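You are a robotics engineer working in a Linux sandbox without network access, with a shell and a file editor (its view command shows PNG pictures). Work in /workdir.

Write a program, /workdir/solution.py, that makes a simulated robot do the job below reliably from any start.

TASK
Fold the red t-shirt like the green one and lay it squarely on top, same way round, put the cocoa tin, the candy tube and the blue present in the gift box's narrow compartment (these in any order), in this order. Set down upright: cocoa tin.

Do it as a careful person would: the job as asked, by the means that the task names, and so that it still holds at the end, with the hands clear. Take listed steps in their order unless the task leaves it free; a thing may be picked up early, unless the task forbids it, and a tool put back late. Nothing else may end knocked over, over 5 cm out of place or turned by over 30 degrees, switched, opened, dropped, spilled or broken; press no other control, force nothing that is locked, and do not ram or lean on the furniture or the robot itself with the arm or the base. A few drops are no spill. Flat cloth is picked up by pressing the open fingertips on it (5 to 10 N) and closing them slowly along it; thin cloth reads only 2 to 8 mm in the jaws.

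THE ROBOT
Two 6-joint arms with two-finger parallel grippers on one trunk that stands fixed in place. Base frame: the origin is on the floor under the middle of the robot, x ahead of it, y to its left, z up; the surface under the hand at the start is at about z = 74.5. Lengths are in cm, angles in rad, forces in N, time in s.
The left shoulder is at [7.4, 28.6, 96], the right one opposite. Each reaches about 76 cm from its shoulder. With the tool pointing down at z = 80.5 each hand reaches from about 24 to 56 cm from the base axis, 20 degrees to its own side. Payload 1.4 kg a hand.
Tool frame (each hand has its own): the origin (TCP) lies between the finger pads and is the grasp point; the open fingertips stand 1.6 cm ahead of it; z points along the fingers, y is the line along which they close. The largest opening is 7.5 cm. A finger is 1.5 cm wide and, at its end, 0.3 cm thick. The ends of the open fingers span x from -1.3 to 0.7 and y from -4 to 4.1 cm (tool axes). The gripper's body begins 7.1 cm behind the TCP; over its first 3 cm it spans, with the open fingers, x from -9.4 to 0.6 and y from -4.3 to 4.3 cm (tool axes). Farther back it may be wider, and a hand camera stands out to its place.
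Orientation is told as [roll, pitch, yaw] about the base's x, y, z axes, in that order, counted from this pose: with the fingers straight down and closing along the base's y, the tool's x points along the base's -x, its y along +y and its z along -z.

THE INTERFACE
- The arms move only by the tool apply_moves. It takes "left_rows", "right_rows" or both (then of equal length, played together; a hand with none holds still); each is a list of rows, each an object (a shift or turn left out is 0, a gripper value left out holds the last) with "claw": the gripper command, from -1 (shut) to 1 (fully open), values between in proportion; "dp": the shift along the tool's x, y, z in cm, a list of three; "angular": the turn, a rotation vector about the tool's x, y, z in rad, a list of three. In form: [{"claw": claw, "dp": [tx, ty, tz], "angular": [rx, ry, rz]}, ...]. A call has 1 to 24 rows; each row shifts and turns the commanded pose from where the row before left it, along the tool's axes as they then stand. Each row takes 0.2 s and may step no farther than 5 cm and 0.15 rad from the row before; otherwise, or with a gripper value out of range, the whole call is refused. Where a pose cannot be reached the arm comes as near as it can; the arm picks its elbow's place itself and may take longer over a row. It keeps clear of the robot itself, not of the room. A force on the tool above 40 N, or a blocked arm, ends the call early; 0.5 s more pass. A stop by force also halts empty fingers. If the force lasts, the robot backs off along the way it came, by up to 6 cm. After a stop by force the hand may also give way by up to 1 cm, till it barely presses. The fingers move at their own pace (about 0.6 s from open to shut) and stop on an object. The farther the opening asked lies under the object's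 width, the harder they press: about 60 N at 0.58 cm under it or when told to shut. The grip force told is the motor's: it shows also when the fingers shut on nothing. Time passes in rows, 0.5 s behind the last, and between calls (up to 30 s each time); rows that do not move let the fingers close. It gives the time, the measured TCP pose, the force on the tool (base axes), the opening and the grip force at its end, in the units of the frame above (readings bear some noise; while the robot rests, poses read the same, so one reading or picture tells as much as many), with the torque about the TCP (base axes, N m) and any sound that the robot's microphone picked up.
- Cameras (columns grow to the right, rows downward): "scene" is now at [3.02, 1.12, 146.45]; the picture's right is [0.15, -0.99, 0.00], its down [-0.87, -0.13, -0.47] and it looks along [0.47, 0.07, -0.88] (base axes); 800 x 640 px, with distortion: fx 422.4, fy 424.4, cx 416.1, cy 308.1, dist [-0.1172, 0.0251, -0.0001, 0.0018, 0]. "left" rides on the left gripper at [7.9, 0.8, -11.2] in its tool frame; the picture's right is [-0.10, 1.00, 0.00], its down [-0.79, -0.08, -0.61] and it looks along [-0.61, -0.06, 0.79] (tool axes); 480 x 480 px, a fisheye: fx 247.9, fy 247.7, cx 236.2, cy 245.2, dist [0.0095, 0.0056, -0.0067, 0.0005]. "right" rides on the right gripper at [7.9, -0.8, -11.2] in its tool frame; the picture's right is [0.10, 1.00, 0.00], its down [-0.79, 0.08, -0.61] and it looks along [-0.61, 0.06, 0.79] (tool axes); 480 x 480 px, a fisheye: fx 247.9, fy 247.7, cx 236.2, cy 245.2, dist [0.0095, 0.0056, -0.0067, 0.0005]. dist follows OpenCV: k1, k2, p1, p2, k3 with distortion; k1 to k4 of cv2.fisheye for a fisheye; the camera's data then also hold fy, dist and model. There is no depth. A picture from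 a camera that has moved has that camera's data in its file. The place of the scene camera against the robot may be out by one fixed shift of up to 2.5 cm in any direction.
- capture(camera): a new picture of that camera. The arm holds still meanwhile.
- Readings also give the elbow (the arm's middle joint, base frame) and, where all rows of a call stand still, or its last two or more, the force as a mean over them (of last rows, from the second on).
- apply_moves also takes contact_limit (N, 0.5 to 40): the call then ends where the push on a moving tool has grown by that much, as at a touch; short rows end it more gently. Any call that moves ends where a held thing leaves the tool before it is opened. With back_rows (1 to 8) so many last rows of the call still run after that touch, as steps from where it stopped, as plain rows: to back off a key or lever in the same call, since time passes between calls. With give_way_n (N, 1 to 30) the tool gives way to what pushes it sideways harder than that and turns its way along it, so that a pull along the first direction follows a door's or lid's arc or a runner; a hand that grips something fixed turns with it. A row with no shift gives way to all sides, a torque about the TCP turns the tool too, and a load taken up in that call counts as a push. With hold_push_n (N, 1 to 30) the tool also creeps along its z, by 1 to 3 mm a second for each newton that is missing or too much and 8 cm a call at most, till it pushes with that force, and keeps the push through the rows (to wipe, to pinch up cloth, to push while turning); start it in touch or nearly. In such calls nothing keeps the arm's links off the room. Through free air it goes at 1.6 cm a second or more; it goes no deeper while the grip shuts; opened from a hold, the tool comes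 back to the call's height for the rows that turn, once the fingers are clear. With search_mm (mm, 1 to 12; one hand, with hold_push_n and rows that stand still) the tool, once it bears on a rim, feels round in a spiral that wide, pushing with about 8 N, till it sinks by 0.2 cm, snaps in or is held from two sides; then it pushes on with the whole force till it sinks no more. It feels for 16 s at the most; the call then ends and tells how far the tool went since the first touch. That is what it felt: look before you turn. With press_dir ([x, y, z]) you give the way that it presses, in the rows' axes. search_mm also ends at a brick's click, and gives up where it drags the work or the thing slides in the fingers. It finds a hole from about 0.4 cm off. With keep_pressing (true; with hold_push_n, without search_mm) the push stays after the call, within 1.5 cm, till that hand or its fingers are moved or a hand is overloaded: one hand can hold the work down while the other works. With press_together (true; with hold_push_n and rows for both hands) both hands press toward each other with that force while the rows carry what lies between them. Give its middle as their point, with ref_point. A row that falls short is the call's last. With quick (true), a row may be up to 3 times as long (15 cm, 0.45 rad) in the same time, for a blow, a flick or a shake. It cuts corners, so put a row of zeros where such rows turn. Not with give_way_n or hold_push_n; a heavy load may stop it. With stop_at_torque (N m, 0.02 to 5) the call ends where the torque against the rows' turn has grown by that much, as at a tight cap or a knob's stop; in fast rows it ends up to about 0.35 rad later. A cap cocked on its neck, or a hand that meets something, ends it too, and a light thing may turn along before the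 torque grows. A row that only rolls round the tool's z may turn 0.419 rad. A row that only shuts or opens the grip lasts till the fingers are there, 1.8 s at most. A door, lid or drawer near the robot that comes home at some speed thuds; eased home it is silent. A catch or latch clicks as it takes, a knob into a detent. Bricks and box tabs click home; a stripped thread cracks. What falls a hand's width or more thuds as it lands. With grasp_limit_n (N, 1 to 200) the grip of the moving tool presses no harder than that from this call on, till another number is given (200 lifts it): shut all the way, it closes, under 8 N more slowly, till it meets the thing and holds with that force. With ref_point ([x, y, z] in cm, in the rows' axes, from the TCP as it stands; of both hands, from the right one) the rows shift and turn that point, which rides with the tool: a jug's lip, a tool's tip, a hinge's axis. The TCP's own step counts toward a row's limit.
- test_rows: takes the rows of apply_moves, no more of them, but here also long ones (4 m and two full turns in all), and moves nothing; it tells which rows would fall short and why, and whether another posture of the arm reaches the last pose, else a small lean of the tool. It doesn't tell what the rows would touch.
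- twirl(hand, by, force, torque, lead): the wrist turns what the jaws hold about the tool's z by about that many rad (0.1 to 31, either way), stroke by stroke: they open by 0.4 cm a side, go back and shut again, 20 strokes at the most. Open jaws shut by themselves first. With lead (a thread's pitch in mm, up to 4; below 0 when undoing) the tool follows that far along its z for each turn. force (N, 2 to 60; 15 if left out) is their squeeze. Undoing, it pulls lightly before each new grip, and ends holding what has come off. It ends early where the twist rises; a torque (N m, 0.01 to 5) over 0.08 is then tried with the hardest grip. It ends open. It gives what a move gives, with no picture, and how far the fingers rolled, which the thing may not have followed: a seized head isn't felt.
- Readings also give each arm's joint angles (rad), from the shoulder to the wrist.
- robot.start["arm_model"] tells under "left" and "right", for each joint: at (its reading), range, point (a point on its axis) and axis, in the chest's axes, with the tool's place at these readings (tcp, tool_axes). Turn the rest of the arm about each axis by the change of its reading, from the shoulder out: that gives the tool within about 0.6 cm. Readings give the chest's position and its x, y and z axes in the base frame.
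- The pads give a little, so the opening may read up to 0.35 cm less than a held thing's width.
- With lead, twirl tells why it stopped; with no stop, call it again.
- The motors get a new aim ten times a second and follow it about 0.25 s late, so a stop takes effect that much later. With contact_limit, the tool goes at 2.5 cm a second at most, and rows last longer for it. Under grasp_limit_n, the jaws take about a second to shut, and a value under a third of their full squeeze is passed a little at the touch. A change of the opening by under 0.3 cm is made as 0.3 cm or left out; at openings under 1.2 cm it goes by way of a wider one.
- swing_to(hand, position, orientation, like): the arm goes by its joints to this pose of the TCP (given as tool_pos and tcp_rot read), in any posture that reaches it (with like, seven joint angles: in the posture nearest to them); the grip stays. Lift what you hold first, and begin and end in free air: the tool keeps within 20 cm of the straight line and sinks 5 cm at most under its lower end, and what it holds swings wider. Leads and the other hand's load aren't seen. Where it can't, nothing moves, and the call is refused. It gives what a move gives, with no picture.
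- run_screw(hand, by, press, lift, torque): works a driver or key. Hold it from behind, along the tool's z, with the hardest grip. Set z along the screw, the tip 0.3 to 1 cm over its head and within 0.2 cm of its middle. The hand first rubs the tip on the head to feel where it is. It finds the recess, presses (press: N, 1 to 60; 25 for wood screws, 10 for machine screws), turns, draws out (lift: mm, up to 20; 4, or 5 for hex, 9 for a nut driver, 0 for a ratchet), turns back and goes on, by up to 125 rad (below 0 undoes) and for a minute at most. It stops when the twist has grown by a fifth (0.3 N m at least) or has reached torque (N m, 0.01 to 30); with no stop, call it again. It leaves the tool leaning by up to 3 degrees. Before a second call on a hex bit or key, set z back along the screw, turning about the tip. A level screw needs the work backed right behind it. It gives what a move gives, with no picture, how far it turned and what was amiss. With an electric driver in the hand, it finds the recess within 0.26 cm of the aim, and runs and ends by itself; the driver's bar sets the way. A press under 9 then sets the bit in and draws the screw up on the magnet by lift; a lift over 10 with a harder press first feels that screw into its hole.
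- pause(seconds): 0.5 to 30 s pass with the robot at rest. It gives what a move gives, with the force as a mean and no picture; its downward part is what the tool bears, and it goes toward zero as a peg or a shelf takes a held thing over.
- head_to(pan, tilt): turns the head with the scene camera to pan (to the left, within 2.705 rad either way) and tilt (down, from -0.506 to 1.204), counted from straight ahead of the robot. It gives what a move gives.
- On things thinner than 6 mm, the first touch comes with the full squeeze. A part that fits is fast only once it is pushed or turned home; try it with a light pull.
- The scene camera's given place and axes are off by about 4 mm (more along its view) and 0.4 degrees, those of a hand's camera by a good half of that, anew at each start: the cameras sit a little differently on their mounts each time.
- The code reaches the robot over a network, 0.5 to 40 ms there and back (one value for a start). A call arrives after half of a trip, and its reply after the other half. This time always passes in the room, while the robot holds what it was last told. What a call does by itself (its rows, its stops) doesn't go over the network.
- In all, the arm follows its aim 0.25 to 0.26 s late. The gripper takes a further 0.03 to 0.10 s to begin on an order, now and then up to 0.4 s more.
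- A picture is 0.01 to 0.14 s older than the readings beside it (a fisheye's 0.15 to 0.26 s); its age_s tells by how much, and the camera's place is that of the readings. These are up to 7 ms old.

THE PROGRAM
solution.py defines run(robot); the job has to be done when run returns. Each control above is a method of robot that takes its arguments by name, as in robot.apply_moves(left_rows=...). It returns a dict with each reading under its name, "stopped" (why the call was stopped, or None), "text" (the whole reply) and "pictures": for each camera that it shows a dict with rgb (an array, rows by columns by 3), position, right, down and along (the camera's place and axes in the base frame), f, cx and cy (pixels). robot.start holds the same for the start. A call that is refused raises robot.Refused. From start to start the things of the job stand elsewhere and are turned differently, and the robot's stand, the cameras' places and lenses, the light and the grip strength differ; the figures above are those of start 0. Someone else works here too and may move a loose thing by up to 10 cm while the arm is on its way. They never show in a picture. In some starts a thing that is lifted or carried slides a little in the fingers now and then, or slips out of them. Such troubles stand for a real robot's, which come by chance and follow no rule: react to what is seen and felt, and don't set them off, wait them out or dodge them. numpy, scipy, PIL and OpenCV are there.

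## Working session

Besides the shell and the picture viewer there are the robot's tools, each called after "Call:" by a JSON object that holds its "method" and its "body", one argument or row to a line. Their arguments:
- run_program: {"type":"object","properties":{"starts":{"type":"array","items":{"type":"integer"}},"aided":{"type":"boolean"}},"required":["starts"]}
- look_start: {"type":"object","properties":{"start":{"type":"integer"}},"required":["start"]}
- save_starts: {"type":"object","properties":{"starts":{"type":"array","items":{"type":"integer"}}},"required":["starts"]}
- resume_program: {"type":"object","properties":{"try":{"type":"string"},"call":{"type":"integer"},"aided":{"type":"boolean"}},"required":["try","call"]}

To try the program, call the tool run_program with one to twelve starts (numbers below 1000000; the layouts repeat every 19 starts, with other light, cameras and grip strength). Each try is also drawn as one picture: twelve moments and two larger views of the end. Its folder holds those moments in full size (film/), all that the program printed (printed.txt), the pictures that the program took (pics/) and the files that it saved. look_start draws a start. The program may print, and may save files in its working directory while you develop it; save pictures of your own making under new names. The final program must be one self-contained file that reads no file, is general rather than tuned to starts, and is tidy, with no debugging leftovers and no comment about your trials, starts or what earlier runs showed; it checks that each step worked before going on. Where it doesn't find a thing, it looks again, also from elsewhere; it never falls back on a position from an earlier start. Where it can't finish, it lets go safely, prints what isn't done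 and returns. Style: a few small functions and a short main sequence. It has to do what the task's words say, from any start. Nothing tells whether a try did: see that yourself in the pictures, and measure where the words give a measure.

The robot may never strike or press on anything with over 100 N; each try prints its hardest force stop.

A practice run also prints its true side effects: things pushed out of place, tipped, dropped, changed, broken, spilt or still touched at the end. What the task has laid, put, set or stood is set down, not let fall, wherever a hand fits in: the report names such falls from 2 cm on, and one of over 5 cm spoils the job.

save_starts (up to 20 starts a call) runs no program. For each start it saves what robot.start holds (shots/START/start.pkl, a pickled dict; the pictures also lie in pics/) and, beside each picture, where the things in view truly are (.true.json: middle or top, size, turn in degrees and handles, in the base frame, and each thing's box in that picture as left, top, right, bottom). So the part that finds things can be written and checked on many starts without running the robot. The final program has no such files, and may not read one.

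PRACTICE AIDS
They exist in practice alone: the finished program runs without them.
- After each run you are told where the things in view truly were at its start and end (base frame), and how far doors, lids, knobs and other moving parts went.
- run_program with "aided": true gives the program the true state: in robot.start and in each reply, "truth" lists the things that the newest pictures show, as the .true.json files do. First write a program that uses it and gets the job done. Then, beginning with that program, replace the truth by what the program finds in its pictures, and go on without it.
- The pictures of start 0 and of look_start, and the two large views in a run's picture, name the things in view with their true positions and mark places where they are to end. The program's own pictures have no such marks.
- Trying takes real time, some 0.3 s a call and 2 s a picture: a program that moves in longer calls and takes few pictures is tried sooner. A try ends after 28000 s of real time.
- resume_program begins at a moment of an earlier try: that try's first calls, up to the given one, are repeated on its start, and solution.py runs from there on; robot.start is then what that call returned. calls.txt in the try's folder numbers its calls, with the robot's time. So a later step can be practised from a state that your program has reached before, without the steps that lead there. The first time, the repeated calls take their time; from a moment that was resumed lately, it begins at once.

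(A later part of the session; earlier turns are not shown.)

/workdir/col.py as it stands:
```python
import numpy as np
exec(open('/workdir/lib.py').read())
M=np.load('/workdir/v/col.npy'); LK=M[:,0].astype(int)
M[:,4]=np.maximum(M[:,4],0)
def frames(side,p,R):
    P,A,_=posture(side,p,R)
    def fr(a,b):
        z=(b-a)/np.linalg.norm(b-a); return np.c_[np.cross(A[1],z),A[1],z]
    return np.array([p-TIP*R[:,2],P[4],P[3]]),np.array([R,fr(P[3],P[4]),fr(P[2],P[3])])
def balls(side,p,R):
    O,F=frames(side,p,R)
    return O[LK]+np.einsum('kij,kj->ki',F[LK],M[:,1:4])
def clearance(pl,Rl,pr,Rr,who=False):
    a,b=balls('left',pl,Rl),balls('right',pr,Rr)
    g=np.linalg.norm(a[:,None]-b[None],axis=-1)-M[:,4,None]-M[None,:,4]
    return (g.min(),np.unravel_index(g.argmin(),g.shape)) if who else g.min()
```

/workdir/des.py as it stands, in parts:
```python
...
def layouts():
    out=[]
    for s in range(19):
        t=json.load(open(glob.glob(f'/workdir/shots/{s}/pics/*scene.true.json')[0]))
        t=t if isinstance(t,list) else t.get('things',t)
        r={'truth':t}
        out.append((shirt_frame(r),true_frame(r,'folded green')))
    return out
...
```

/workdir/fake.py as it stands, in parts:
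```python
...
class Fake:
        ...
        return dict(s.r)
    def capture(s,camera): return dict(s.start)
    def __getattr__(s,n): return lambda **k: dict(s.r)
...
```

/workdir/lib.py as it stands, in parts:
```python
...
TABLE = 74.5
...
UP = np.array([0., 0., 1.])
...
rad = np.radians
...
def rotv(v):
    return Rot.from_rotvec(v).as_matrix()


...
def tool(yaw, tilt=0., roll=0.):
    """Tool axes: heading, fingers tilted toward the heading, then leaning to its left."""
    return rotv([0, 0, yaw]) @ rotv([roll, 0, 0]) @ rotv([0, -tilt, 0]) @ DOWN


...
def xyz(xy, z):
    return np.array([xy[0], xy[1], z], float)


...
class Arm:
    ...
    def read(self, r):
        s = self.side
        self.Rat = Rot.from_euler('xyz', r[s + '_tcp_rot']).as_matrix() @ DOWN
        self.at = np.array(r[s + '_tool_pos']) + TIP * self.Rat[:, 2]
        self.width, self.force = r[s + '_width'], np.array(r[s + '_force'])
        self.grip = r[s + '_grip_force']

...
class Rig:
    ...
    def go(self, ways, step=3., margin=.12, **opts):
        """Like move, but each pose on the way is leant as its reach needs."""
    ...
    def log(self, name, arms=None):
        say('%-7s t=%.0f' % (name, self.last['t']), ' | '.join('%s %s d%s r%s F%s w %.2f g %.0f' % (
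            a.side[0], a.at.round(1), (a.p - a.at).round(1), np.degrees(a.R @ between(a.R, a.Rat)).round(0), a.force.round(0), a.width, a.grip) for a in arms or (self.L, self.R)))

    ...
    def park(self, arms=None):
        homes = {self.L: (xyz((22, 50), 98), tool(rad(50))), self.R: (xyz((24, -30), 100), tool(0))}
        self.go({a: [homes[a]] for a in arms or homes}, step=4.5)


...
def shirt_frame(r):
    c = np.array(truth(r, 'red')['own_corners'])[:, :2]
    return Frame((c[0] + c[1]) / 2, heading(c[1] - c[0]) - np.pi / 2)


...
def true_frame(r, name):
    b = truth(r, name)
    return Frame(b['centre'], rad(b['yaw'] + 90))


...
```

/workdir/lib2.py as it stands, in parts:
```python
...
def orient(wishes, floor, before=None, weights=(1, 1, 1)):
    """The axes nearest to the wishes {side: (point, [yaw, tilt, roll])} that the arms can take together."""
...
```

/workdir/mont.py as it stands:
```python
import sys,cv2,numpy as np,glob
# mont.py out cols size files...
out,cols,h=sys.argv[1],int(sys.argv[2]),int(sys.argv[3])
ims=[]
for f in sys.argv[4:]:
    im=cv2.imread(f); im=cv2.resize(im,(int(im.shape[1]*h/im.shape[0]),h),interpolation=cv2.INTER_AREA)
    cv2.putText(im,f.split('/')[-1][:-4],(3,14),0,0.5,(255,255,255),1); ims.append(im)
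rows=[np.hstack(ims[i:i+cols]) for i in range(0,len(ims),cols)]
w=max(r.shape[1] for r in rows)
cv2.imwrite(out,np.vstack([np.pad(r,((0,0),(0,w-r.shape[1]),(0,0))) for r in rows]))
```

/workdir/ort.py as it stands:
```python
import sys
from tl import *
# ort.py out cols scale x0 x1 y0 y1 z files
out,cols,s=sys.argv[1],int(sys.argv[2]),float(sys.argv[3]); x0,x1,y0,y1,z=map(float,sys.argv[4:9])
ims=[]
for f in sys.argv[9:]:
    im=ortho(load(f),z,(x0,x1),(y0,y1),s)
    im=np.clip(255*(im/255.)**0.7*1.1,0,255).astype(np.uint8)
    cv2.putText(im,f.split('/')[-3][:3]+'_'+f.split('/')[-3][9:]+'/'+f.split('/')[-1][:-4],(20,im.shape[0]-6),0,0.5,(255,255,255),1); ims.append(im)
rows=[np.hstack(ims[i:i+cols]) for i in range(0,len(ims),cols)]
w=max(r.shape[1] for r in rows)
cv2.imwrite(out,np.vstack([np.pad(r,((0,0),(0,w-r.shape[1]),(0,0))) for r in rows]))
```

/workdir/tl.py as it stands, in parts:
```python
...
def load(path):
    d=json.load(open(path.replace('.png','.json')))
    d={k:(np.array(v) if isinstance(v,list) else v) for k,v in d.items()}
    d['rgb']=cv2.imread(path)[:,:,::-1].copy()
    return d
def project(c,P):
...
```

View /workdir/v/a.png

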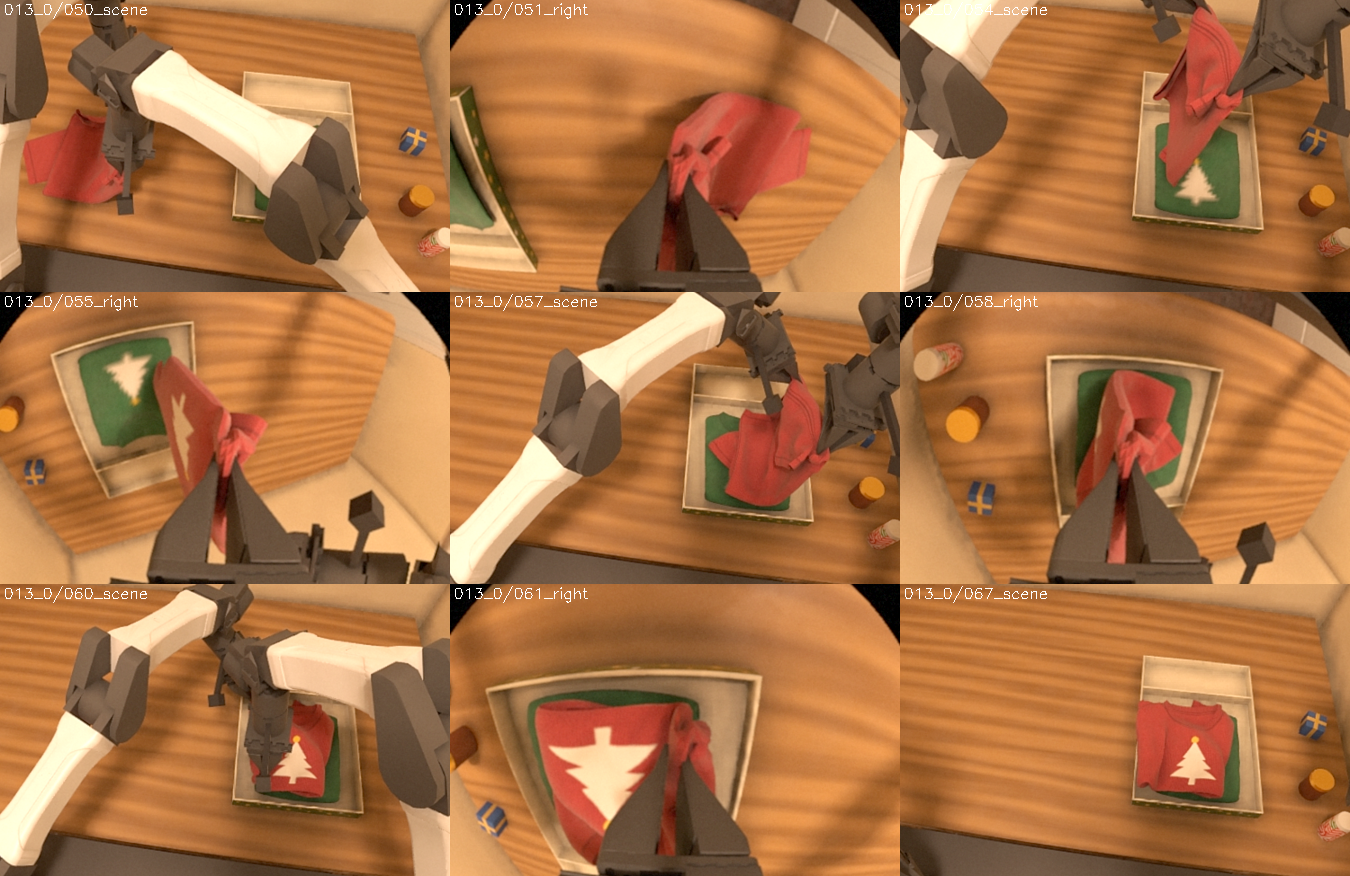

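```bash
cd /workdir; python - <<'E'
import cv2,numpy as np
from tl import *
a=cv2.imread('runs/013_start0/pics/067_scene.png')[200:400,430:630]
a=cv2.resize(a,None,fx=3.3,fy=3.3,interpolation=cv2.INTER_CUBIC)
f=cv2.imread('runs/013_start0/film.png'); print(f.shape)
b=cv2.resize(f[700:900,860:1100],(660*240//200,660),interpolation=cv2.INTER_CUBIC)
cv2.imwrite('v/a.png',np.clip(255*(np.hstack([a,b])/255.)**.75*1.1,0,255).astype('uint8'))
E
```

```text
(1000, 1280, 3)
```

View /workdir/v/a.png

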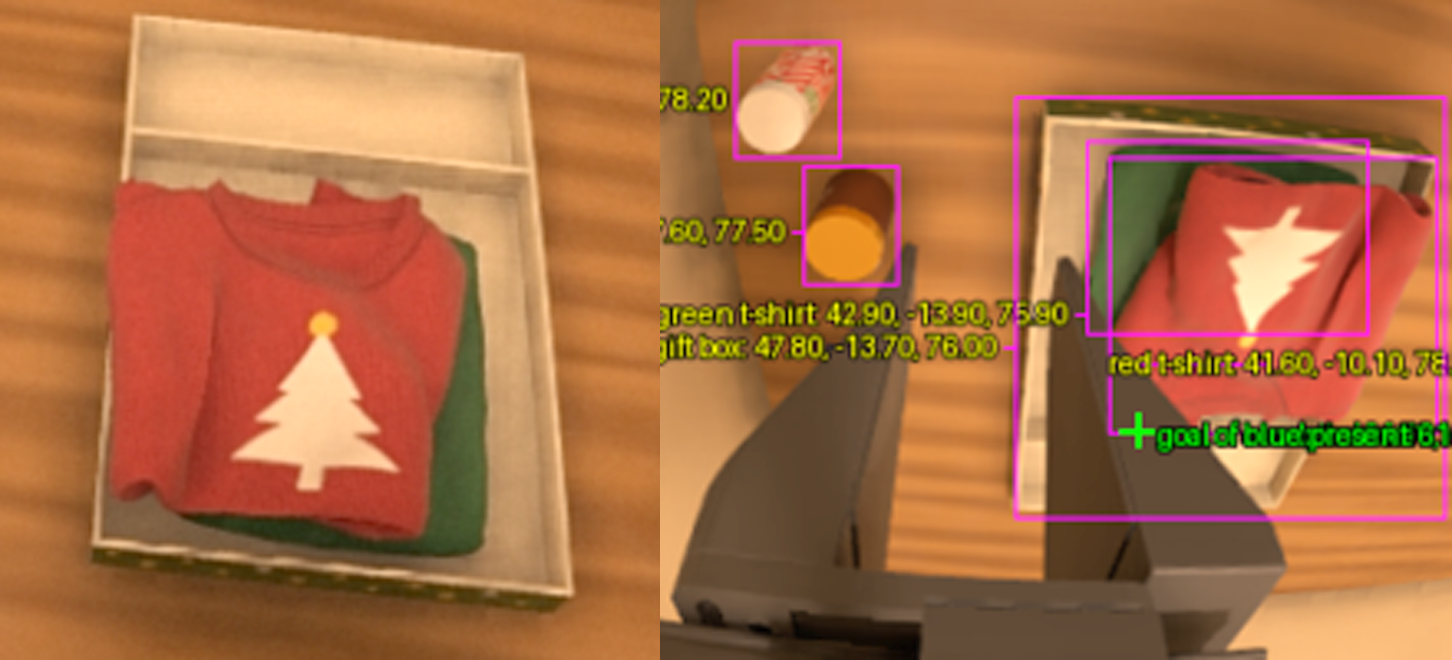

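```bash
cd /workdir
cat tl.py; python mont.py v/a.png 5 220 $(for s in 0 1 2 3 4 5 6 7 8 9 10 11 12 13 14 15 16 17 18; do ls shots/$s/pics/*scene.png; done)
```

```text
import numpy as np, cv2, json
def load(path):
    d=json.load(open(path.replace('.png','.json')))
    d={k:(np.array(v) if isinstance(v,list) else v) for k,v in d.items()}
    d['rgb']=cv2.imread(path)[:,:,::-1].copy()
    return d
def project(c,P):
    P=np.asarray(P,float); d=P-c['position']
    x,y,z=d@c['right'],d@c['down'],d@c['along']
    k=c['dist']
    if c['model']=='fisheye':
        r=np.hypot(x,y)+1e-9; t=np.arctan2(r,z); t2=t*t
        s=t*(1+t2*(k[0]+t2*(k[1]+t2*(k[2]+t2*k[3]))))/r
        u,v=x*s,y*s
    else:
        x,y=x/z,y/z; r2=x*x+y*y; s=1+r2*(k[0]+r2*(k[1]+r2*k[4]))
        u=x*s+2*k[2]*x*y+k[3]*(r2+2*x*x); v=y*s+k[2]*(r2+2*y*y)+2*k[3]*x*y
    return np.stack([u*c['f']+c['cx'],v*c['fy']+c['cy']],-1)
def ortho(c,z=74.7,xr=(10,90),yr=(-55,75),s=8,grid=True):
    X,Y=np.meshgrid(np.arange(xr[1],xr[0],-1/s),np.arange(yr[1],yr[0],-1/s),indexing='ij')
    uv=project(c,np.stack([X,Y,X*0+z],-1)).astype(np.float32)
    im=cv2.remap(c['rgb'],uv[...,0],uv[...,1],cv2.INTER_CUBIC)[:,:,::-1].copy()
    if grid:
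        for x in range(int(np.ceil(xr[0]/10)*10),int(xr[1]),10):
            cv2.putText(im,str(x),(0,int((xr[1]-x)*s)),0,0.4,(255,255,255),1)
            for y in range(int(np.ceil(yr[0]/10)*10),int(yr[1]),10):
                cv2.drawMarker(im,(int((yr[1]-y)*s),int((xr[1]-x)*s)),(255,255,255),cv2.MARKER_CROSS,5)
        for y in range(int(np.ceil(yr[0]/10)*10),int(yr[1]),10):
            cv2.putText(im,str(y),(int((yr[1]-y)*s),10),0,0.4,(255,255,255),1)
    return im
```

View /workdir/v/a.png

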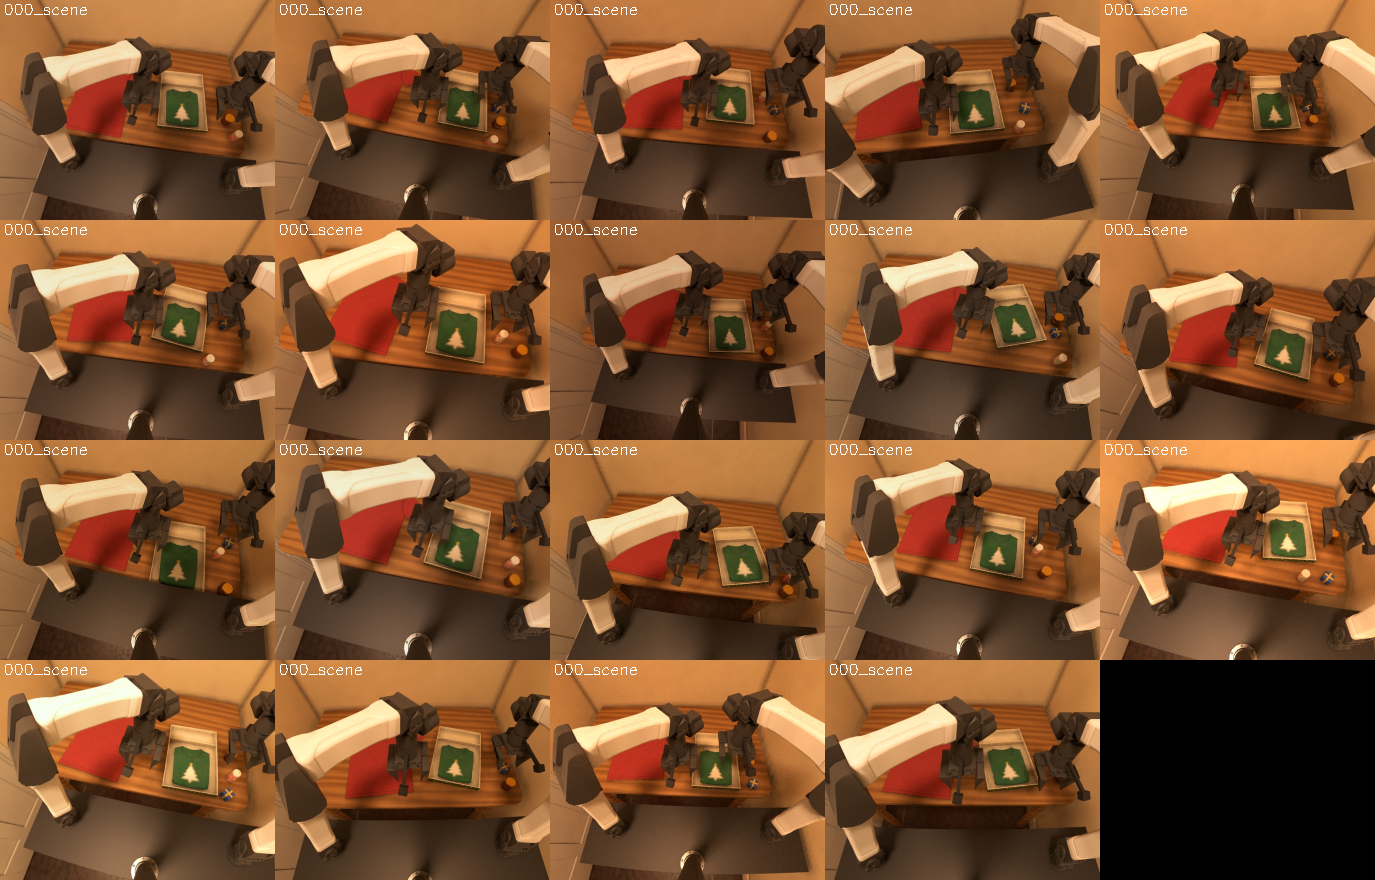

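```bash
cd /workdir && python - <<'E'
from des import *
from tl import load,project
def chroma(rgb):
    l=np.log(cv2.GaussianBlur(rgb,(0,0),.7).astype(np.float32)+6); return np.dstack([l[...,0]-l[...,1],l[...,1]-l[...,2],l[...,0]])
rng=np.random.default_rng(0)
for s,(S,G) in enumerate(layouts()):
    line=f'{s:2d} '
    for cam in ('scene','left'):
        c=load(glob.glob(f'shots/{s}/pics/*{cam}.png')[0]); ch=chroma(c['rgb'])
        def samp(P):
            uv=project(c,P).round().astype(int); ok=(uv>=0).all(1)&(uv[:,0]<ch.shape[1])&(uv[:,1]<ch.shape[0]); v=ch[uv[ok,1],uv[ok,0]]; return v
        red=samp([S(rng.uniform(2,10),rng.uniform(-12,12),74.7) for _ in range(300)])
        gr=samp([G(rng.uniform(-9,8),rng.choice([-7,7]),77) for _ in range(300)])
        wood=samp([S(rng.uniform(-1,15),rng.uniform(-22,-18.5),74.5) if cam=='left' else G(rng.uniform(27,32),rng.uniform(-15,10),74.5) for _ in range(300)])
        f=lambda v:'%5.2f %5.2f %3.0f'%(*np.median(v[:,:2],0),np.exp(np.median(v[:,2]))) if len(v) else '-'
        line+=f'{cam[0]} wood {f(wood)} red {f(red)} gr {f(gr)} | '
    print(line)
E
```

```text
 0 s wood  0.60  0.84 158 red  1.25  0.35 162 gr -0.21  0.69  64 | l wood  0.56  0.71 249 red  1.19  0.33 233 gr -0.12  0.62  97 | 
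 1 s wood  0.63  0.89 143 red  1.25  0.39 180 gr -0.16  0.75  57 | l wood  0.58  0.82 192 red  1.10  0.35 232 gr  0.32  0.53 103 | 
 2 s wood  0.63  0.85 134 red  1.35  0.43 144 gr -0.12  0.71  64 | l wood  0.59  0.78 228 red  1.23  0.38 222 gr -0.02  0.61 103 | 
 3 s wood  0.61  0.87 146 red  1.25  0.37 160 gr -0.18  0.76  50 | l wood  0.47  0.61  76 red  1.10  0.32 183 gr -0.08  0.67  62 | 
 4 s wood  0.63  0.91 166 red  1.32  0.46 149 gr -0.14  0.76  63 | l wood  0.57  0.77 213 red  1.26  0.44 183 gr -0.04  0.69  92 | 
 5 s wood  0.64  0.89 163 red  1.33  0.46 142 gr -0.17  0.74  63 | l wood  0.64  0.87 176 red  1.26  0.41 187 gr  0.42  0.50  98 | 
 6 s wood  0.66  0.94 188 red  1.32  0.45 176 gr -0.14  0.79  67 | l wood  0.56  0.71 182 red  1.12  0.35 205 gr  0.11  0.57 100 | 
 7 s wood  0.67  0.91 132 red  1.34  0.39 133 gr -0.14  0.77  47 | l wood  0.61  0.81 183 red  1.18  0.38 200 gr -0.11  0.69  75 | 
 8 s wood  0.54  0.74 142 red  1.26  0.36 145 gr -0.22  0.67  63 | l wood  0.60  0.82 170 red  1.25  0.40 160 gr -0.10  0.68  67 | 
 9 s wood  0.65  0.92 166 red  1.33  0.45 145 gr -0.16  0.73  68 | l wood  0.62  0.87 159 red  1.30  0.45 149 gr  0.38  0.53  77 | 
10 s wood  0.64  0.95 147 red  1.30  0.45 149 gr -0.19  0.84  47 | l wood  0.58  0.87 211 red  1.26  0.48 187 gr -0.08  0.82  67 | 
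11 s wood  0.58  0.83 164 red  1.20  0.31 187 gr -0.20  0.67  62 | l wood  0.60  0.81 157 red  1.13  0.32 195 gr -0.12  0.72  57 | 
12 s wood  0.61  0.91 160 red  1.24  0.41 179 gr -0.18  0.74  65 | l wood  0.60  0.83 124 red  1.13  0.39 203 gr  0.32  0.48  76 | 
13 s wood  0.60  0.87 171 red  1.27  0.40 155 gr -0.20  0.72  66 | l wood  0.59  0.80 181 red  1.28  0.41 161 gr -0.17  0.71  71 | 
14 s wood  0.61  0.86 201 red  1.25  0.39 219 gr -0.16  0.73  87 | l wood  0.64  0.89 179 red  1.15  0.38 243 gr  0.00  0.65  86 | 
15 s wood  0.57  0.88 204 red  1.20  0.38 213 gr -0.21  0.73  82 | l wood  0.63  0.86 191 red  1.13  0.38 254 gr -0.06  0.67  98 | 
16 s wood  0.62  0.92 160 red  1.33  0.53 132 gr -0.17  0.76  68 | l wood  0.62  0.95 150 red  1.26  0.47 155 gr  0.32  0.52  75 | 
17 s wood  0.44  0.58 161 red  1.28  0.44 188 gr -0.15  0.81  63 | l wood  0.57  0.86 167 red  1.10  0.37 221 gr -0.10  0.68  79 | 
18 s wood  0.60  0.87 145 red  1.29  0.42 146 gr -0.17  0.73  65 | l wood  0.63  0.98 128 red  1.20  0.42 168 gr  0.31  0.53  70 | 
```

```bash
cd /workdir && cat camerr.py; python -c "
import json,glob
print(json.load(open(glob.glob('shots/3/pics/*right.true.json')[0])))
print(json.load(open('shots/3/pics/000_right.json')))"
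```

```text
from tl import *
from scipy.optimize import least_squares
from scipy.spatial.transform import Rotation as Rot
import itertools
def corners(t):
    c=np.array(t['centre']);s=np.array(t['size'])/2;a=np.radians(t['yaw'])
    R=np.array([[np.cos(a),-np.sin(a),0],[np.sin(a),np.cos(a),0],[0,0,1]])
    return np.array([c+R@(s*k) for k in itertools.product([-1,1],repeat=3)])
for i in range(19):
    c=load(f'shots/{i}/pics/000_scene.png'); out=[]
    for t in json.load(open(f'shots/{i}/pics/000_scene.true.json'))['things']:
        if t['name'] in('flat gift box',):
            uv=project(c,corners(t)); out.append(np.round(np.array(t['box'])-np.r_[uv.min(0),uv.max(0)],1))
    print(i,c['f'],*out)
{'time_s': 0.0, 'things': [{'name': 'red t-shirt', 'centre': [54.9, 36.4, 74.7], 'corners': [[63.5, 62.7, 74.8], [30.0, 50.3, 74.7], [33.8, 17.2, 74.7], [69.2, 12.6, 74.8]], 'top_z': 75.3, 'own_corners': [[33.8, 17.2, 74.7], [30.0, 50.3, 74.7], [63.5, 62.7, 74.8], [69.2, 12.6, 74.8]], 'lies_open': 1.0, 'neck': [75.1, 38.7, 74.7], 'box': [377, 123, 518, 316]}, {'name': 'cocoa tin', 'centre': [51.3, -30.1, 77.5], 'size': [4.6, 4.6, 6.0], 'yaw': 14.0, 'tilt': 0, 'foot_top_z': [74.5, 80.5], 'box': [179, 225, 213, 272]}, {'name': "gift box's narrow compartment", 'top': [59.5, -9.4, 74.9], 'size': [23.8, 8.5], 'yaw': -91.0}, {'name': 'candy tube', 'centre': [27.5, -27.6, 78.2], 'size': [3.6, 3.6, 7.5], 'yaw': -157.0, 'tilt': 0, 'foot_top_z': [74.5, 82.0], 'box': [184, 55, 225, 92]}, {'name': 'blue present', 'centre': [37.7, -34.1, 76.3], 'size': [4.2, 4.2, 3.6], 'yaw': -26.0, 'tilt': 0, 'foot_top_z': [74.5, 78.1], 'box': [137, 134, 184, 184]}, {'name': 'folded green t-shirt', 'centre': [41.4, -9.1, 75.9], 'size': [18.9, 22.9, 2.1], 'yaw': -91.0, 'tilt': 0, 'foot_top_z': [74.9, 77.0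], 'box': [268, 99, 412, 245]}, {'name': 'flat gift box', 'centre': [46.3, -9.2, 76.0], 'size': [25.0, 36.0, 3.0], 'yaw': -91.0, 'tilt': 0, 'foot_top_z': [74.5, 77.5], 'box': [245, 80, 446, 302]}]}
{'position': [28.6, -25.69, 107.16], 'right': [-0.1038, 0.9945, 0.0118], 'down': [0.7858, 0.0747, 0.614], 'along': [0.6098, 0.073, -0.7892], 'f': 247.9, 'cx': 236.2, 'cy': 245.2, 'fy': 247.7, 'dist': [0.0095, 0.0056, -0.0067, 0.0005], 'model': 'fisheye', 'age_s': 0.157}
```

```bash
cd /workdir && cat > exp7.py <<'E'
import pickle
def run(robot):
    g = Rig(robot); L, R = g.L, g.R
    S, G = shirt_frame(robot.start), true_frame(robot.start, 'folded green')
    out = []
    def shot(a, name):
        c = robot.capture(camera=a.side)['pictures'][a.side]
        out.append((name, a.side, a.at, a.Rat, a.p, a.R, c, g.last[a.side + '_joint angles']))
    def goto(a, p, ang, floor=TABLE):
        x, poses, lack = orient({a.side: (p, ang)}, floor)
        q, Q = poses[a.side]
        g.go({a: [(a.p + 4 * UP, a.R), (q + 6 * UP, Q, 4.), (q, Q)]}, step=4.5)
    g.park()
    robot.head_to(pan=.15, tilt=1.05)
    out.append(('scene', robot.capture(camera='scene')['pictures']['scene']))
    for name, p, ang in [('hemL', S(1, 14.5, 79), [S.yaw + rad(90), 0, 0]), ('hemL0', S(3, -14, 79), [S.yaw, 0, 0]), ('sleeve', S(20, -18, 79), [S.yaw - rad(20), 0, 0]),
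                         ('sleeve2', S(27, -19, 79), [S.yaw, 0, 0]), ('gend', G(7, 5, 81), [G.yaw, 0, rad(-35)]), ('ghinge', G(7, -7, 94), [G.yaw, 0, 0])]:
        goto(L, p, ang); shot(L, name)
    g.go({L: [(xyz((35, 20), 98), tool(0, rad(20)))]}, step=4.5)
    g.park([L])
    for name, p, ang in [('ghinge', G(-9, -7, 94), [G.yaw, 0, 0]), ('gend', G(-9, 5, 81), [G.yaw, 0, 0]), ('comp', G(18, 0, 84), [G.yaw, rad(20), 0]), ('gmid', G(0, -5, 86), [G.yaw, 0, 0]),
                         ('hemR', S(1, -14.5, 79), [S.yaw + rad(90), 0, 0]), ('pick', S(10, -15, 79), [S.yaw, rad(10), rad(10)])]:
        goto(R, p, ang); shot(R, name)
    pickle.dump((out, robot.start['truth']), open('cal.pkl', 'wb'))
E
cat lib.py lib2.py exp7.py > solution.py; sed -i "s/def capture(s,camera): return dict(s.start)/def capture(s,camera): return dict(s.start)/" fake.py; python fake.py 0 4 9 16
```

```text
(no output)
```

Call:
{"method": "run_program", "body": {
  "starts": [0,4,9,12,23],
  "aided": true
}}

```text
start 0: the program ran to its end; ended at 41 s after 29 calls; force stops 0; side effects: none; picture: runs/014_start0/film.png
truly, at the start (base frame, cm): red t-shirt middle [45.0, 32.1, 74.7], its own corners (two of the hem, then the upper outer ends) [[21.6, 15.8, 74.7], [22.1, 49.1, 74.7], [56.9, 57.1, 74.8], [56.1, 6.7, 74.8]], the middle of its top edge [65.3, 31.8, 74.7], 100% lying open; cocoa tin middle [37.2, -37.6, 77.5], turned -13.0 degrees; gift box's narrow compartment top [61.1, -13.6, 74.9], turned -89.0 degrees; candy tube middle [28.7, -40.2, 78.2], turned 169.0 degrees; blue present middle [52.3, -39.6, 76.3], turned -17.0 degrees; folded green t-shirt middle [42.9, -13.9, 75.9], turned -89.0 degrees; flat gift box middle [47.8, -13.8, 76.0], turned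 -89.0 degrees
truly, at the end (base frame, cm): red t-shirt middle [45.0, 32.1, 74.7], its own corners (two of the hem, then the upper outer ends) [[21.6, 15.8, 74.7], [22.1, 49.1, 74.7], [56.9, 57.1, 74.8], [56.1, 6.7, 74.8]], the middle of its top edge [65.3, 31.8, 74.7], 100% lying open; cocoa tin middle [37.2, -37.6, 77.5], turned -13.0 degrees; gift box's narrow compartment top [61.1, -13.6, 74.9], turned -89.0 degrees; candy tube middle [28.7, -40.2, 78.2], turned 169.0 degrees; blue present middle [52.3, -39.6, 76.3], turned -17.0 degrees; folded green t-shirt middle [42.9, -13.9, 75.9], turned -89.0 degrees; flat gift box middle [47.8, -13.8, 76.0], turned -89.0 degrees

start 4: the program ran to its end; ended at 40 s after 29 calls; force stops 0; side effects: none; picture: runs/014_start4/film.png
truly, at the start (base frame, cm): red t-shirt middle [50.6, 29.2, 74.7], its own corners (two of the hem, then the upper outer ends) [[24.0, 18.9, 74.7], [32.3, 51.1, 74.7], [68.0, 50.8, 74.8], [55.4, 2.0, 74.8]], the middle of its top edge [70.2, 24.2, 74.7], 100% lying open; cocoa tin middle [32.0, -35.2, 77.5], turned -40.0 degrees; gift box's narrow compartment top [57.0, -12.5, 74.9], turned -83.0 degrees; candy tube middle [55.7, -35.7, 78.2], turned 23.0 degrees; blue present middle [40.7, -33.5, 76.3], turned 26.0 degrees; folded green t-shirt middle [39.0, -14.7, 75.9], turned -84.0 degrees; flat gift box middle [43.9, -14.0, 76.0], turned -83.0 degrees
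truly, at the end (base frame, cm): red t-shirt middle [50.6, 29.2, 74.7], its own corners (two of the hem, then the upper outer ends) [[24.0, 18.9, 74.7], [32.3, 51.1, 74.7], [68.0, 50.8, 74.8], [55.4, 2.0, 74.8]], the middle of its top edge [70.2, 24.2, 74.7], 100% lying open; cocoa tin middle [32.0, -35.2, 77.5], turned -40.0 degrees; gift box's narrow compartment top [57.0, -12.5, 74.9], turned -83.0 degrees; candy tube middle [55.7, -35.7, 78.2], turned 23.0 degrees; blue present middle [40.7, -33.5, 76.3], turned 26.0 degrees; folded green t-shirt middle [39.0, -14.7, 75.9], turned -84.0 degrees; flat gift box middle [43.9, -14.0, 76.0], turned -83.0 degrees

start 9: the program ran to its end; ended at 42 s after 29 calls; force stops 0; side effects: none; picture: runs/014_start9/film.png
truly, at the start (base frame, cm): red t-shirt middle [52.1, 31.6, 74.7], its own corners (two of the hem, then the upper outer ends) [[31.5, 11.9, 74.7], [26.9, 44.9, 74.7], [60.0, 58.1, 74.8], [66.9, 8.2, 74.8]], the middle of its top edge [72.2, 34.4, 74.7], 100% lying open; cocoa tin middle [33.7, -32.9, 77.5], turned -52.0 degrees; gift box's narrow compartment top [64.0, -11.3, 74.9], turned -95.0 degrees; candy tube middle [54.4, -32.6, 78.2], turned 80.0 degrees; blue present middle [47.0, -31.7, 76.3], turned 43.0 degrees; folded green t-shirt middle [45.9, -9.7, 75.9], turned -96.0 degrees; flat gift box middle [50.8, -10.1, 76.0], turned -95.0 degrees
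truly, at the end (base frame, cm): red t-shirt middle [52.1, 31.6, 74.7], its own corners (two of the hem, then the upper outer ends) [[31.5, 11.9, 74.7], [26.9, 44.9, 74.7], [60.0, 58.1, 74.8], [66.9, 8.2, 74.8]], the middle of its top edge [72.2, 34.4, 74.7], 100% lying open; cocoa tin middle [33.7, -32.9, 77.5], turned -52.0 degrees; gift box's narrow compartment top [64.0, -11.3, 74.9], turned -95.0 degrees; candy tube middle [54.4, -32.6, 78.2], turned 80.0 degrees; blue present middle [47.0, -31.7, 76.3], turned 43.0 degrees; folded green t-shirt middle [45.9, -9.7, 75.9], turned -96.0 degrees; flat gift box middle [50.8, -10.1, 76.0], turned -95.0 degrees

start 12: the program ran to its end; ended at 42 s after 29 calls; force stops 0; side effects: none; picture: runs/014_start12/film.png
truly, at the start (base frame, cm): red t-shirt middle [57.6, 34.0, 74.7], its own corners (two of the hem, then the upper outer ends) [[33.2, 19.3, 74.7], [35.8, 52.5, 74.7], [71.0, 58.3, 74.8], [67.1, 8.0, 74.8]], the middle of its top edge [77.8, 32.5, 74.7], 100% lying open; cocoa tin middle [33.1, -38.5, 77.5], turned 88.0 degrees; gift box's narrow compartment top [66.2, -15.6, 74.9], turned -79.0 degrees; candy tube middle [39.5, -41.2, 78.2], turned 111.0 degrees; blue present middle [53.7, -40.6, 76.3], turned 122.0 degrees; folded green t-shirt middle [48.4, -19.1, 75.9], turned -79.0 degrees; flat gift box middle [53.2, -18.1, 76.0], turned -79.0 degrees
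truly, at the end (base frame, cm): red t-shirt middle [57.6, 34.0, 74.7], its own corners (two of the hem, then the upper outer ends) [[33.2, 19.3, 74.7], [35.8, 52.5, 74.7], [71.0, 58.3, 74.8], [67.1, 8.0, 74.8]], the middle of its top edge [77.8, 32.5, 74.7], 100% lying open; cocoa tin middle [33.1, -38.5, 77.5], turned 88.0 degrees; gift box's narrow compartment top [66.2, -15.6, 74.9], turned -79.0 degrees; candy tube middle [39.5, -41.2, 78.2], turned 111.0 degrees; blue present middle [53.7, -40.6, 76.3], turned 122.0 degrees; folded green t-shirt middle [48.4, -19.1, 75.9], turned -79.0 degrees; flat gift box middle [53.2, -18.1, 76.0], turned -79.0 degrees

start 23: the program ran to its end; ended at 39 s after 29 calls; force stops 0; side effects: none; picture: runs/014_start23/film.png
truly, at the start (base frame, cm): red t-shirt middle [50.6, 29.2, 74.7], its own corners (two of the hem, then the upper outer ends) [[24.0, 18.9, 74.7], [32.3, 51.1, 74.7], [68.0, 50.8, 74.8], [55.4, 2.0, 74.8]], the middle of its top edge [70.2, 24.2, 74.7], 100% lying open; cocoa tin middle [32.0, -35.2, 77.5], turned -40.0 degrees; gift box's narrow compartment top [57.0, -12.5, 74.9], turned -83.0 degrees; candy tube middle [55.7, -35.7, 78.2], turned 23.0 degrees; blue present middle [40.7, -33.5, 76.3], turned 26.0 degrees; folded green t-shirt middle [39.0, -14.7, 75.9], turned -84.0 degrees; flat gift box middle [43.9, -14.0, 76.0], turned -83.0 degrees
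truly, at the end (base frame, cm): red t-shirt middle [50.6, 29.2, 74.7], its own corners (two of the hem, then the upper outer ends) [[24.0, 18.9, 74.7], [32.3, 51.1, 74.7], [68.0, 50.8, 74.8], [55.4, 2.0, 74.8]], the middle of its top edge [70.2, 24.2, 74.7], 100% lying open; cocoa tin middle [32.0, -35.2, 77.5], turned -40.0 degrees; gift box's narrow compartment top [57.0, -12.5, 74.9], turned -83.0 degrees; candy tube middle [55.7, -35.7, 78.2], turned 23.0 degrees; blue present middle [40.7, -33.5, 76.3], turned 26.0 degrees; folded green t-shirt middle [39.0, -14.7, 75.9], turned -84.0 degrees; flat gift box middle [43.9, -14.0, 76.0], turned -83.0 degrees
```

```bash
cd /workdir; python mont.py v/a.png 6 230 $(ls runs/014_start4/pics/*.png | tail -n +2); python ort.py v/b.png 2 6 15 85 -55 65 74.7 $(ls runs/014_start{4,12}/pics/*scene.png)
```

```text
(no output)
```

View /workdir/v/a.png

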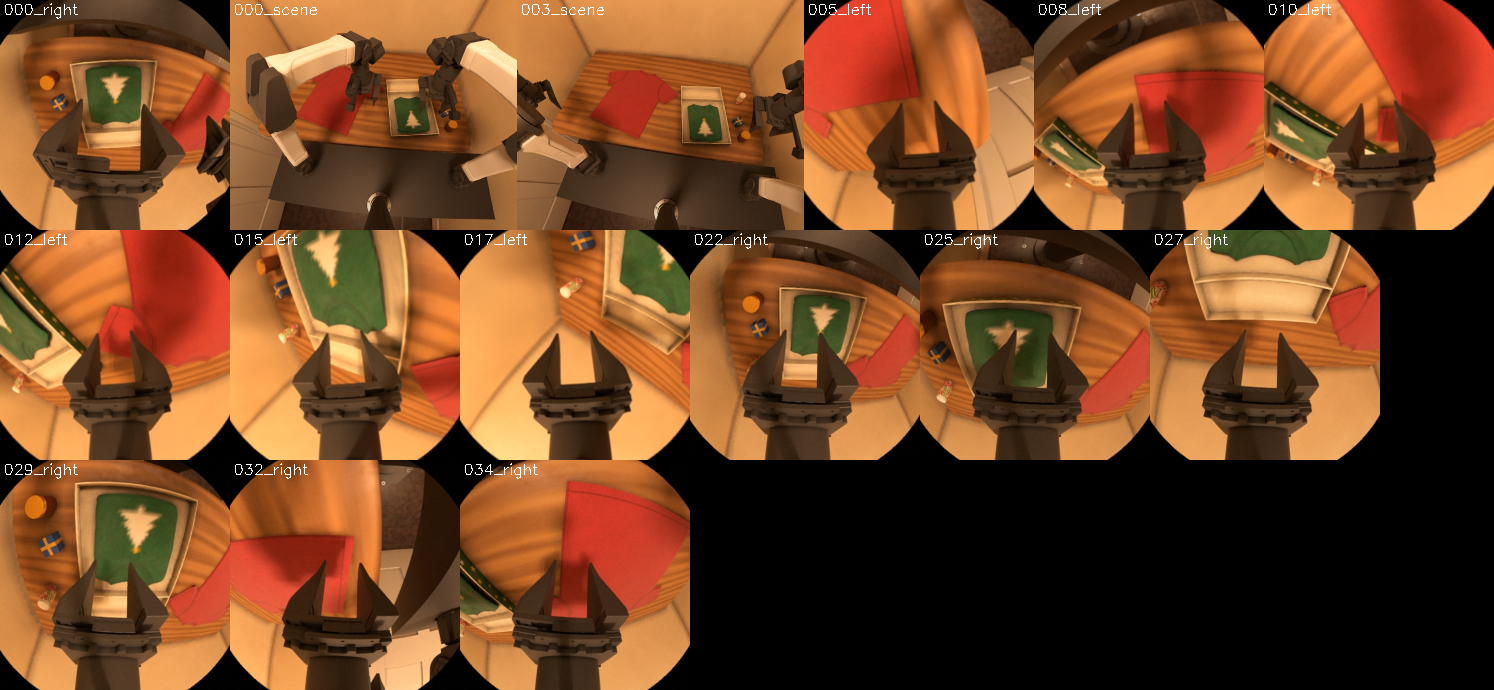

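View /workdir/v/b.png

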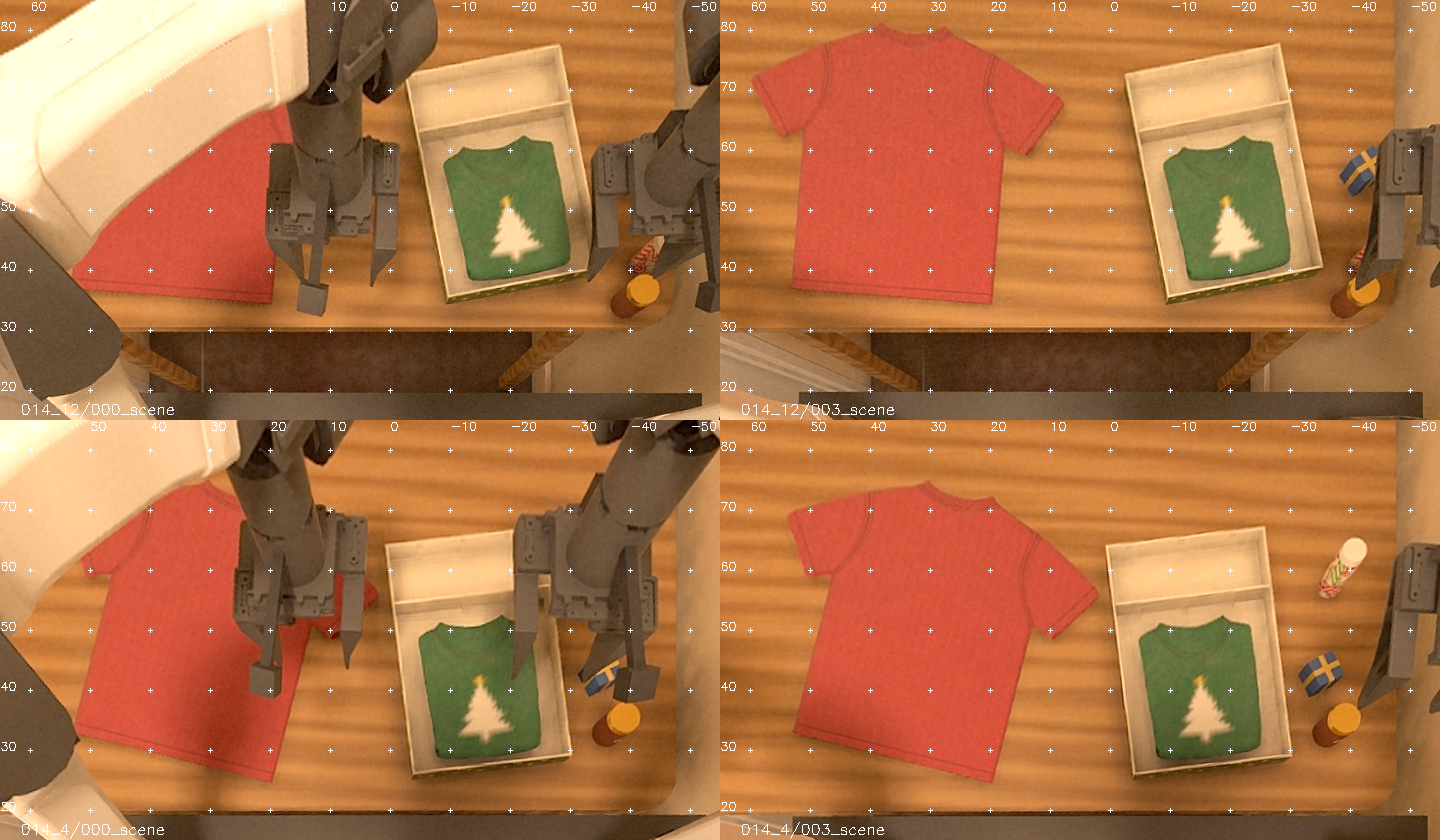

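```bash
cd /workdir && cat > vis.py <<'E'


def mirrored(half):
    half = np.array(half, float)
    return np.vstack([half, half[::-1] * [1, -1]])


SHIRT = mirrored([(0, 16.65), (26.5, 16.65), (25.5, 20.3), (34.7, 25.2), (41.5, 14.3), (44.4, 7.2), (45.5, 5.5), (43.7, 2.5)])
PILE = mirrored([(-11.45, 7.5), (-9.5, 9.45), (8.8, 9.45), (10.4, 6.5), (11.45, 5.2), (9.7, 2.5)])
BOX = mirrored([(-18, 12.5), (18, 12.5)])


class View:
    """A picture with its camera."""

    def __init__(self, picture):
        self.c = picture
        self.eye = np.array(picture['position'], float)
        self.axes = np.array([picture['right'], picture['down'], picture['along']], float).T
        self.K = np.array([[picture['f'], 0, picture['cx']], [0, picture['fy'], picture['cy']], [0, 0, 1.]])
        self.dist = np.array(picture['dist'], float)
        self.lens = cv2.fisheye if picture['model'] == 'fisheye' else cv2
        r, g, b = np.log(cv2.GaussianBlur(np.array(picture['rgb'], np.float32), (0, 0), .7) + 6).transpose(2, 0, 1)
        self.rg, self.gb, self.light = r - g, g - b, np.exp(r)
        self.red = (self.rg - self.gb > .28) & (self.rg > .75)
        self.green = (self.rg < .2) & (self.gb - self.rg > .5)
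        self.wood = (self.rg + self.gb > 1.02) & (self.rg > .35) & ~self.red & (self.light > 45)
        self.pale = (self.rg + self.gb < 1.02) & (self.light > 75) & ~self.green

    def rays(self, pixels):
        xy = self.lens.undistortPoints(np.array(pixels, float).reshape(-1, 1, 2), self.K, self.dist)[:, 0]
        return np.c_[xy, np.ones(len(xy))] @ self.axes.T

    def pixels(self, points):
        local = (np.reshape(points, (-1, 1, 3)) - self.eye) @ self.axes
        return self.lens.projectPoints(local, np.zeros(3), np.zeros(3), self.K, self.dist)[0][:, 0]

    def border(self, mask, beside=None):
        """Rays to the outer border of a mask, where it touches the mask 'beside'."""
        contours = cv2.findContours(mask.astype(np.uint8), cv2.RETR_EXTERNAL, cv2.CHAIN_APPROX_NONE)[0]
        px = np.vstack([np.zeros((0, 2), int)] + [c[:, 0] for c in contours if len(c) > 40])
        h, w = mask.shape
        keep = (px.min(1) > 2) & (px[:, 0] < w - 3) & (px[:, 1] < h - 3)
        if self.lens is not cv2:
            keep &= np.linalg.norm(px - self.K[:2, 2], axis=1) < 255
        if beside is not None:
            keep &= cv2.dilate(opened(beside).astype(np.uint8), np.ones((5, 5)))[px[:, 1], px[:, 0]] > 0
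        soft = cv2.GaussianBlur(mask.astype(np.float32), (0, 0), 1.5)
        inward = np.dstack(np.gradient(soft)[::-1])[px[keep, 1], px[keep, 0]]
        px = px[keep] - .5 * inward / (np.linalg.norm(inward, axis=1, keepdims=True) + 1e-6)
        return self.rays(px) if len(px) else np.zeros((0, 3))


def opened(mask, size=3):
    return cv2.morphologyEx(mask.astype(np.uint8), cv2.MORPH_OPEN, np.ones((size, size))) > 0


def largest(mask):
    n, labels, stats, _ = cv2.connectedComponentsWithStats(mask.astype(np.uint8))
    return labels == 1 + stats[1:, 4].argmax() if n > 1 else mask


def hit(eye, rays, z):
    return eye[:2] + rays[:, :2] * ((z - eye[2]) / np.minimum(rays[:, 2], -1e-3))[:, None]


def outside(points, polygon):
    """The signed distance of points from a polygon."""
    a, e = polygon, np.roll(polygon, -1, 0) - polygon
    d = points[:, None] - a
    off = d - np.clip((d * e).sum(-1) / (e * e).sum(-1), 0, 1)[..., None] * e
    crossing = ((d[..., 1] < 0) != (d[..., 1] < e[:, 1])) & (d[..., 0] < d[..., 1] * e[:, 0] / (e[:, 1] + 1e-12))
    return np.linalg.norm(off, axis=-1).min(1) * np.where(crossing.sum(1) % 2, -1, 1)
E
cat > cal1.py <<'E'
import pickle
for f in ('lib.py','lib2.py','vis.py'): exec(open(f).read())
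runs={s:pickle.load(open(f'runs/014_start{s}/cal.pkl','rb')) for s in (0,4,9,12,23)}
def frames(t):
    r={'truth':t}; return shirt_frame(r),true_frame(r,'folded green'),true_frame(r,'flat gift')
if __name__=='__main__':
  ims=[]; PS=[];PG=[]
  for s,(out,t) in runs.items():
    S,G,B=frames(t); v=View(out[0][1])
    red=v.border(largest(opened(v.red)),v.wood); gm=largest(opened(v.green)); gr=v.border(gm)
    box=v.border(largest((v.pale|v.green)&(cv2.dilate(gm.astype('uint8'),np.ones((161,161)))>0)),v.wood|v.green)
    def res(x):
        e=v.eye+x[:3]; Q=rotv(x[3:]).T
        return np.r_[outside(S.local(hit(e,red@Q,74.75)),SHIRT),outside(B.local(hit(e,box@Q,77.5)),BOX),x[3:]*300]
    x=least_squares(res,np.zeros(6),loss='cauchy',f_scale=.2).x; r=res(x)
    print(s,x[:3].round(2),np.degrees(x[3:]).round(2),np.median(abs(r[:len(red)])).round(2),np.median(abs(r[len(red):])).round(2))
    e=v.eye+x[:3]; Q=rotv(x[3:]).T
    PS.append(S.local(hit(e,red@Q,74.75))); PG.append(G.local(hit(e,gr@Q,76.5)))
    im=v.c['rgb'][:,:,::-1].copy(); im[v.pale]=(255,255,255); im[v.red]=(0,0,255); im[v.green]=(0,255,0); im[~(v.pale|v.red|v.green|v.wood)]=0; ims.append(im[100:450,100:750])
  im=np.full((700,1300,3),255,np.uint8)
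  for P,poly,o,k in ((PS,SHIRT,(360,670),14),(PG,PILE,(1020,350),26)):
    f=lambda p:np.c_[o[0]-p[:,1]*k,o[1]-p[:,0]*k].round().astype(int)
    for p in f(np.vstack(P)): cv2.circle(im,tuple(map(int,p)),1,(0,0,255),-1)
    cv2.polylines(im,[f(poly)],True,(0,0,0),1)
  cv2.imwrite('v/a.png',np.vstack([im,np.hstack(ims[1:3])]))
E
python cal1.py
```

```text
0 [ 0.36 -0.14 -1.38] [ 0.62  0.01 -0.2 ] 0.1 0.06
4 [-0.18 -0.23 -2.14] [-0.06 -0.27 -0.03] 0.1 0.06
9 [-0.59 -0.68 -1.27] [ 0.47 -0.27 -0.29] 0.09 0.05
12 [-1.   -0.97 -1.  ] [ 0.48 -0.22  0.12] 0.09 0.06
23 [-0.87 -0.66 -1.09] [ 0.45 -0.49 -0.05] 0.12 0.06
```

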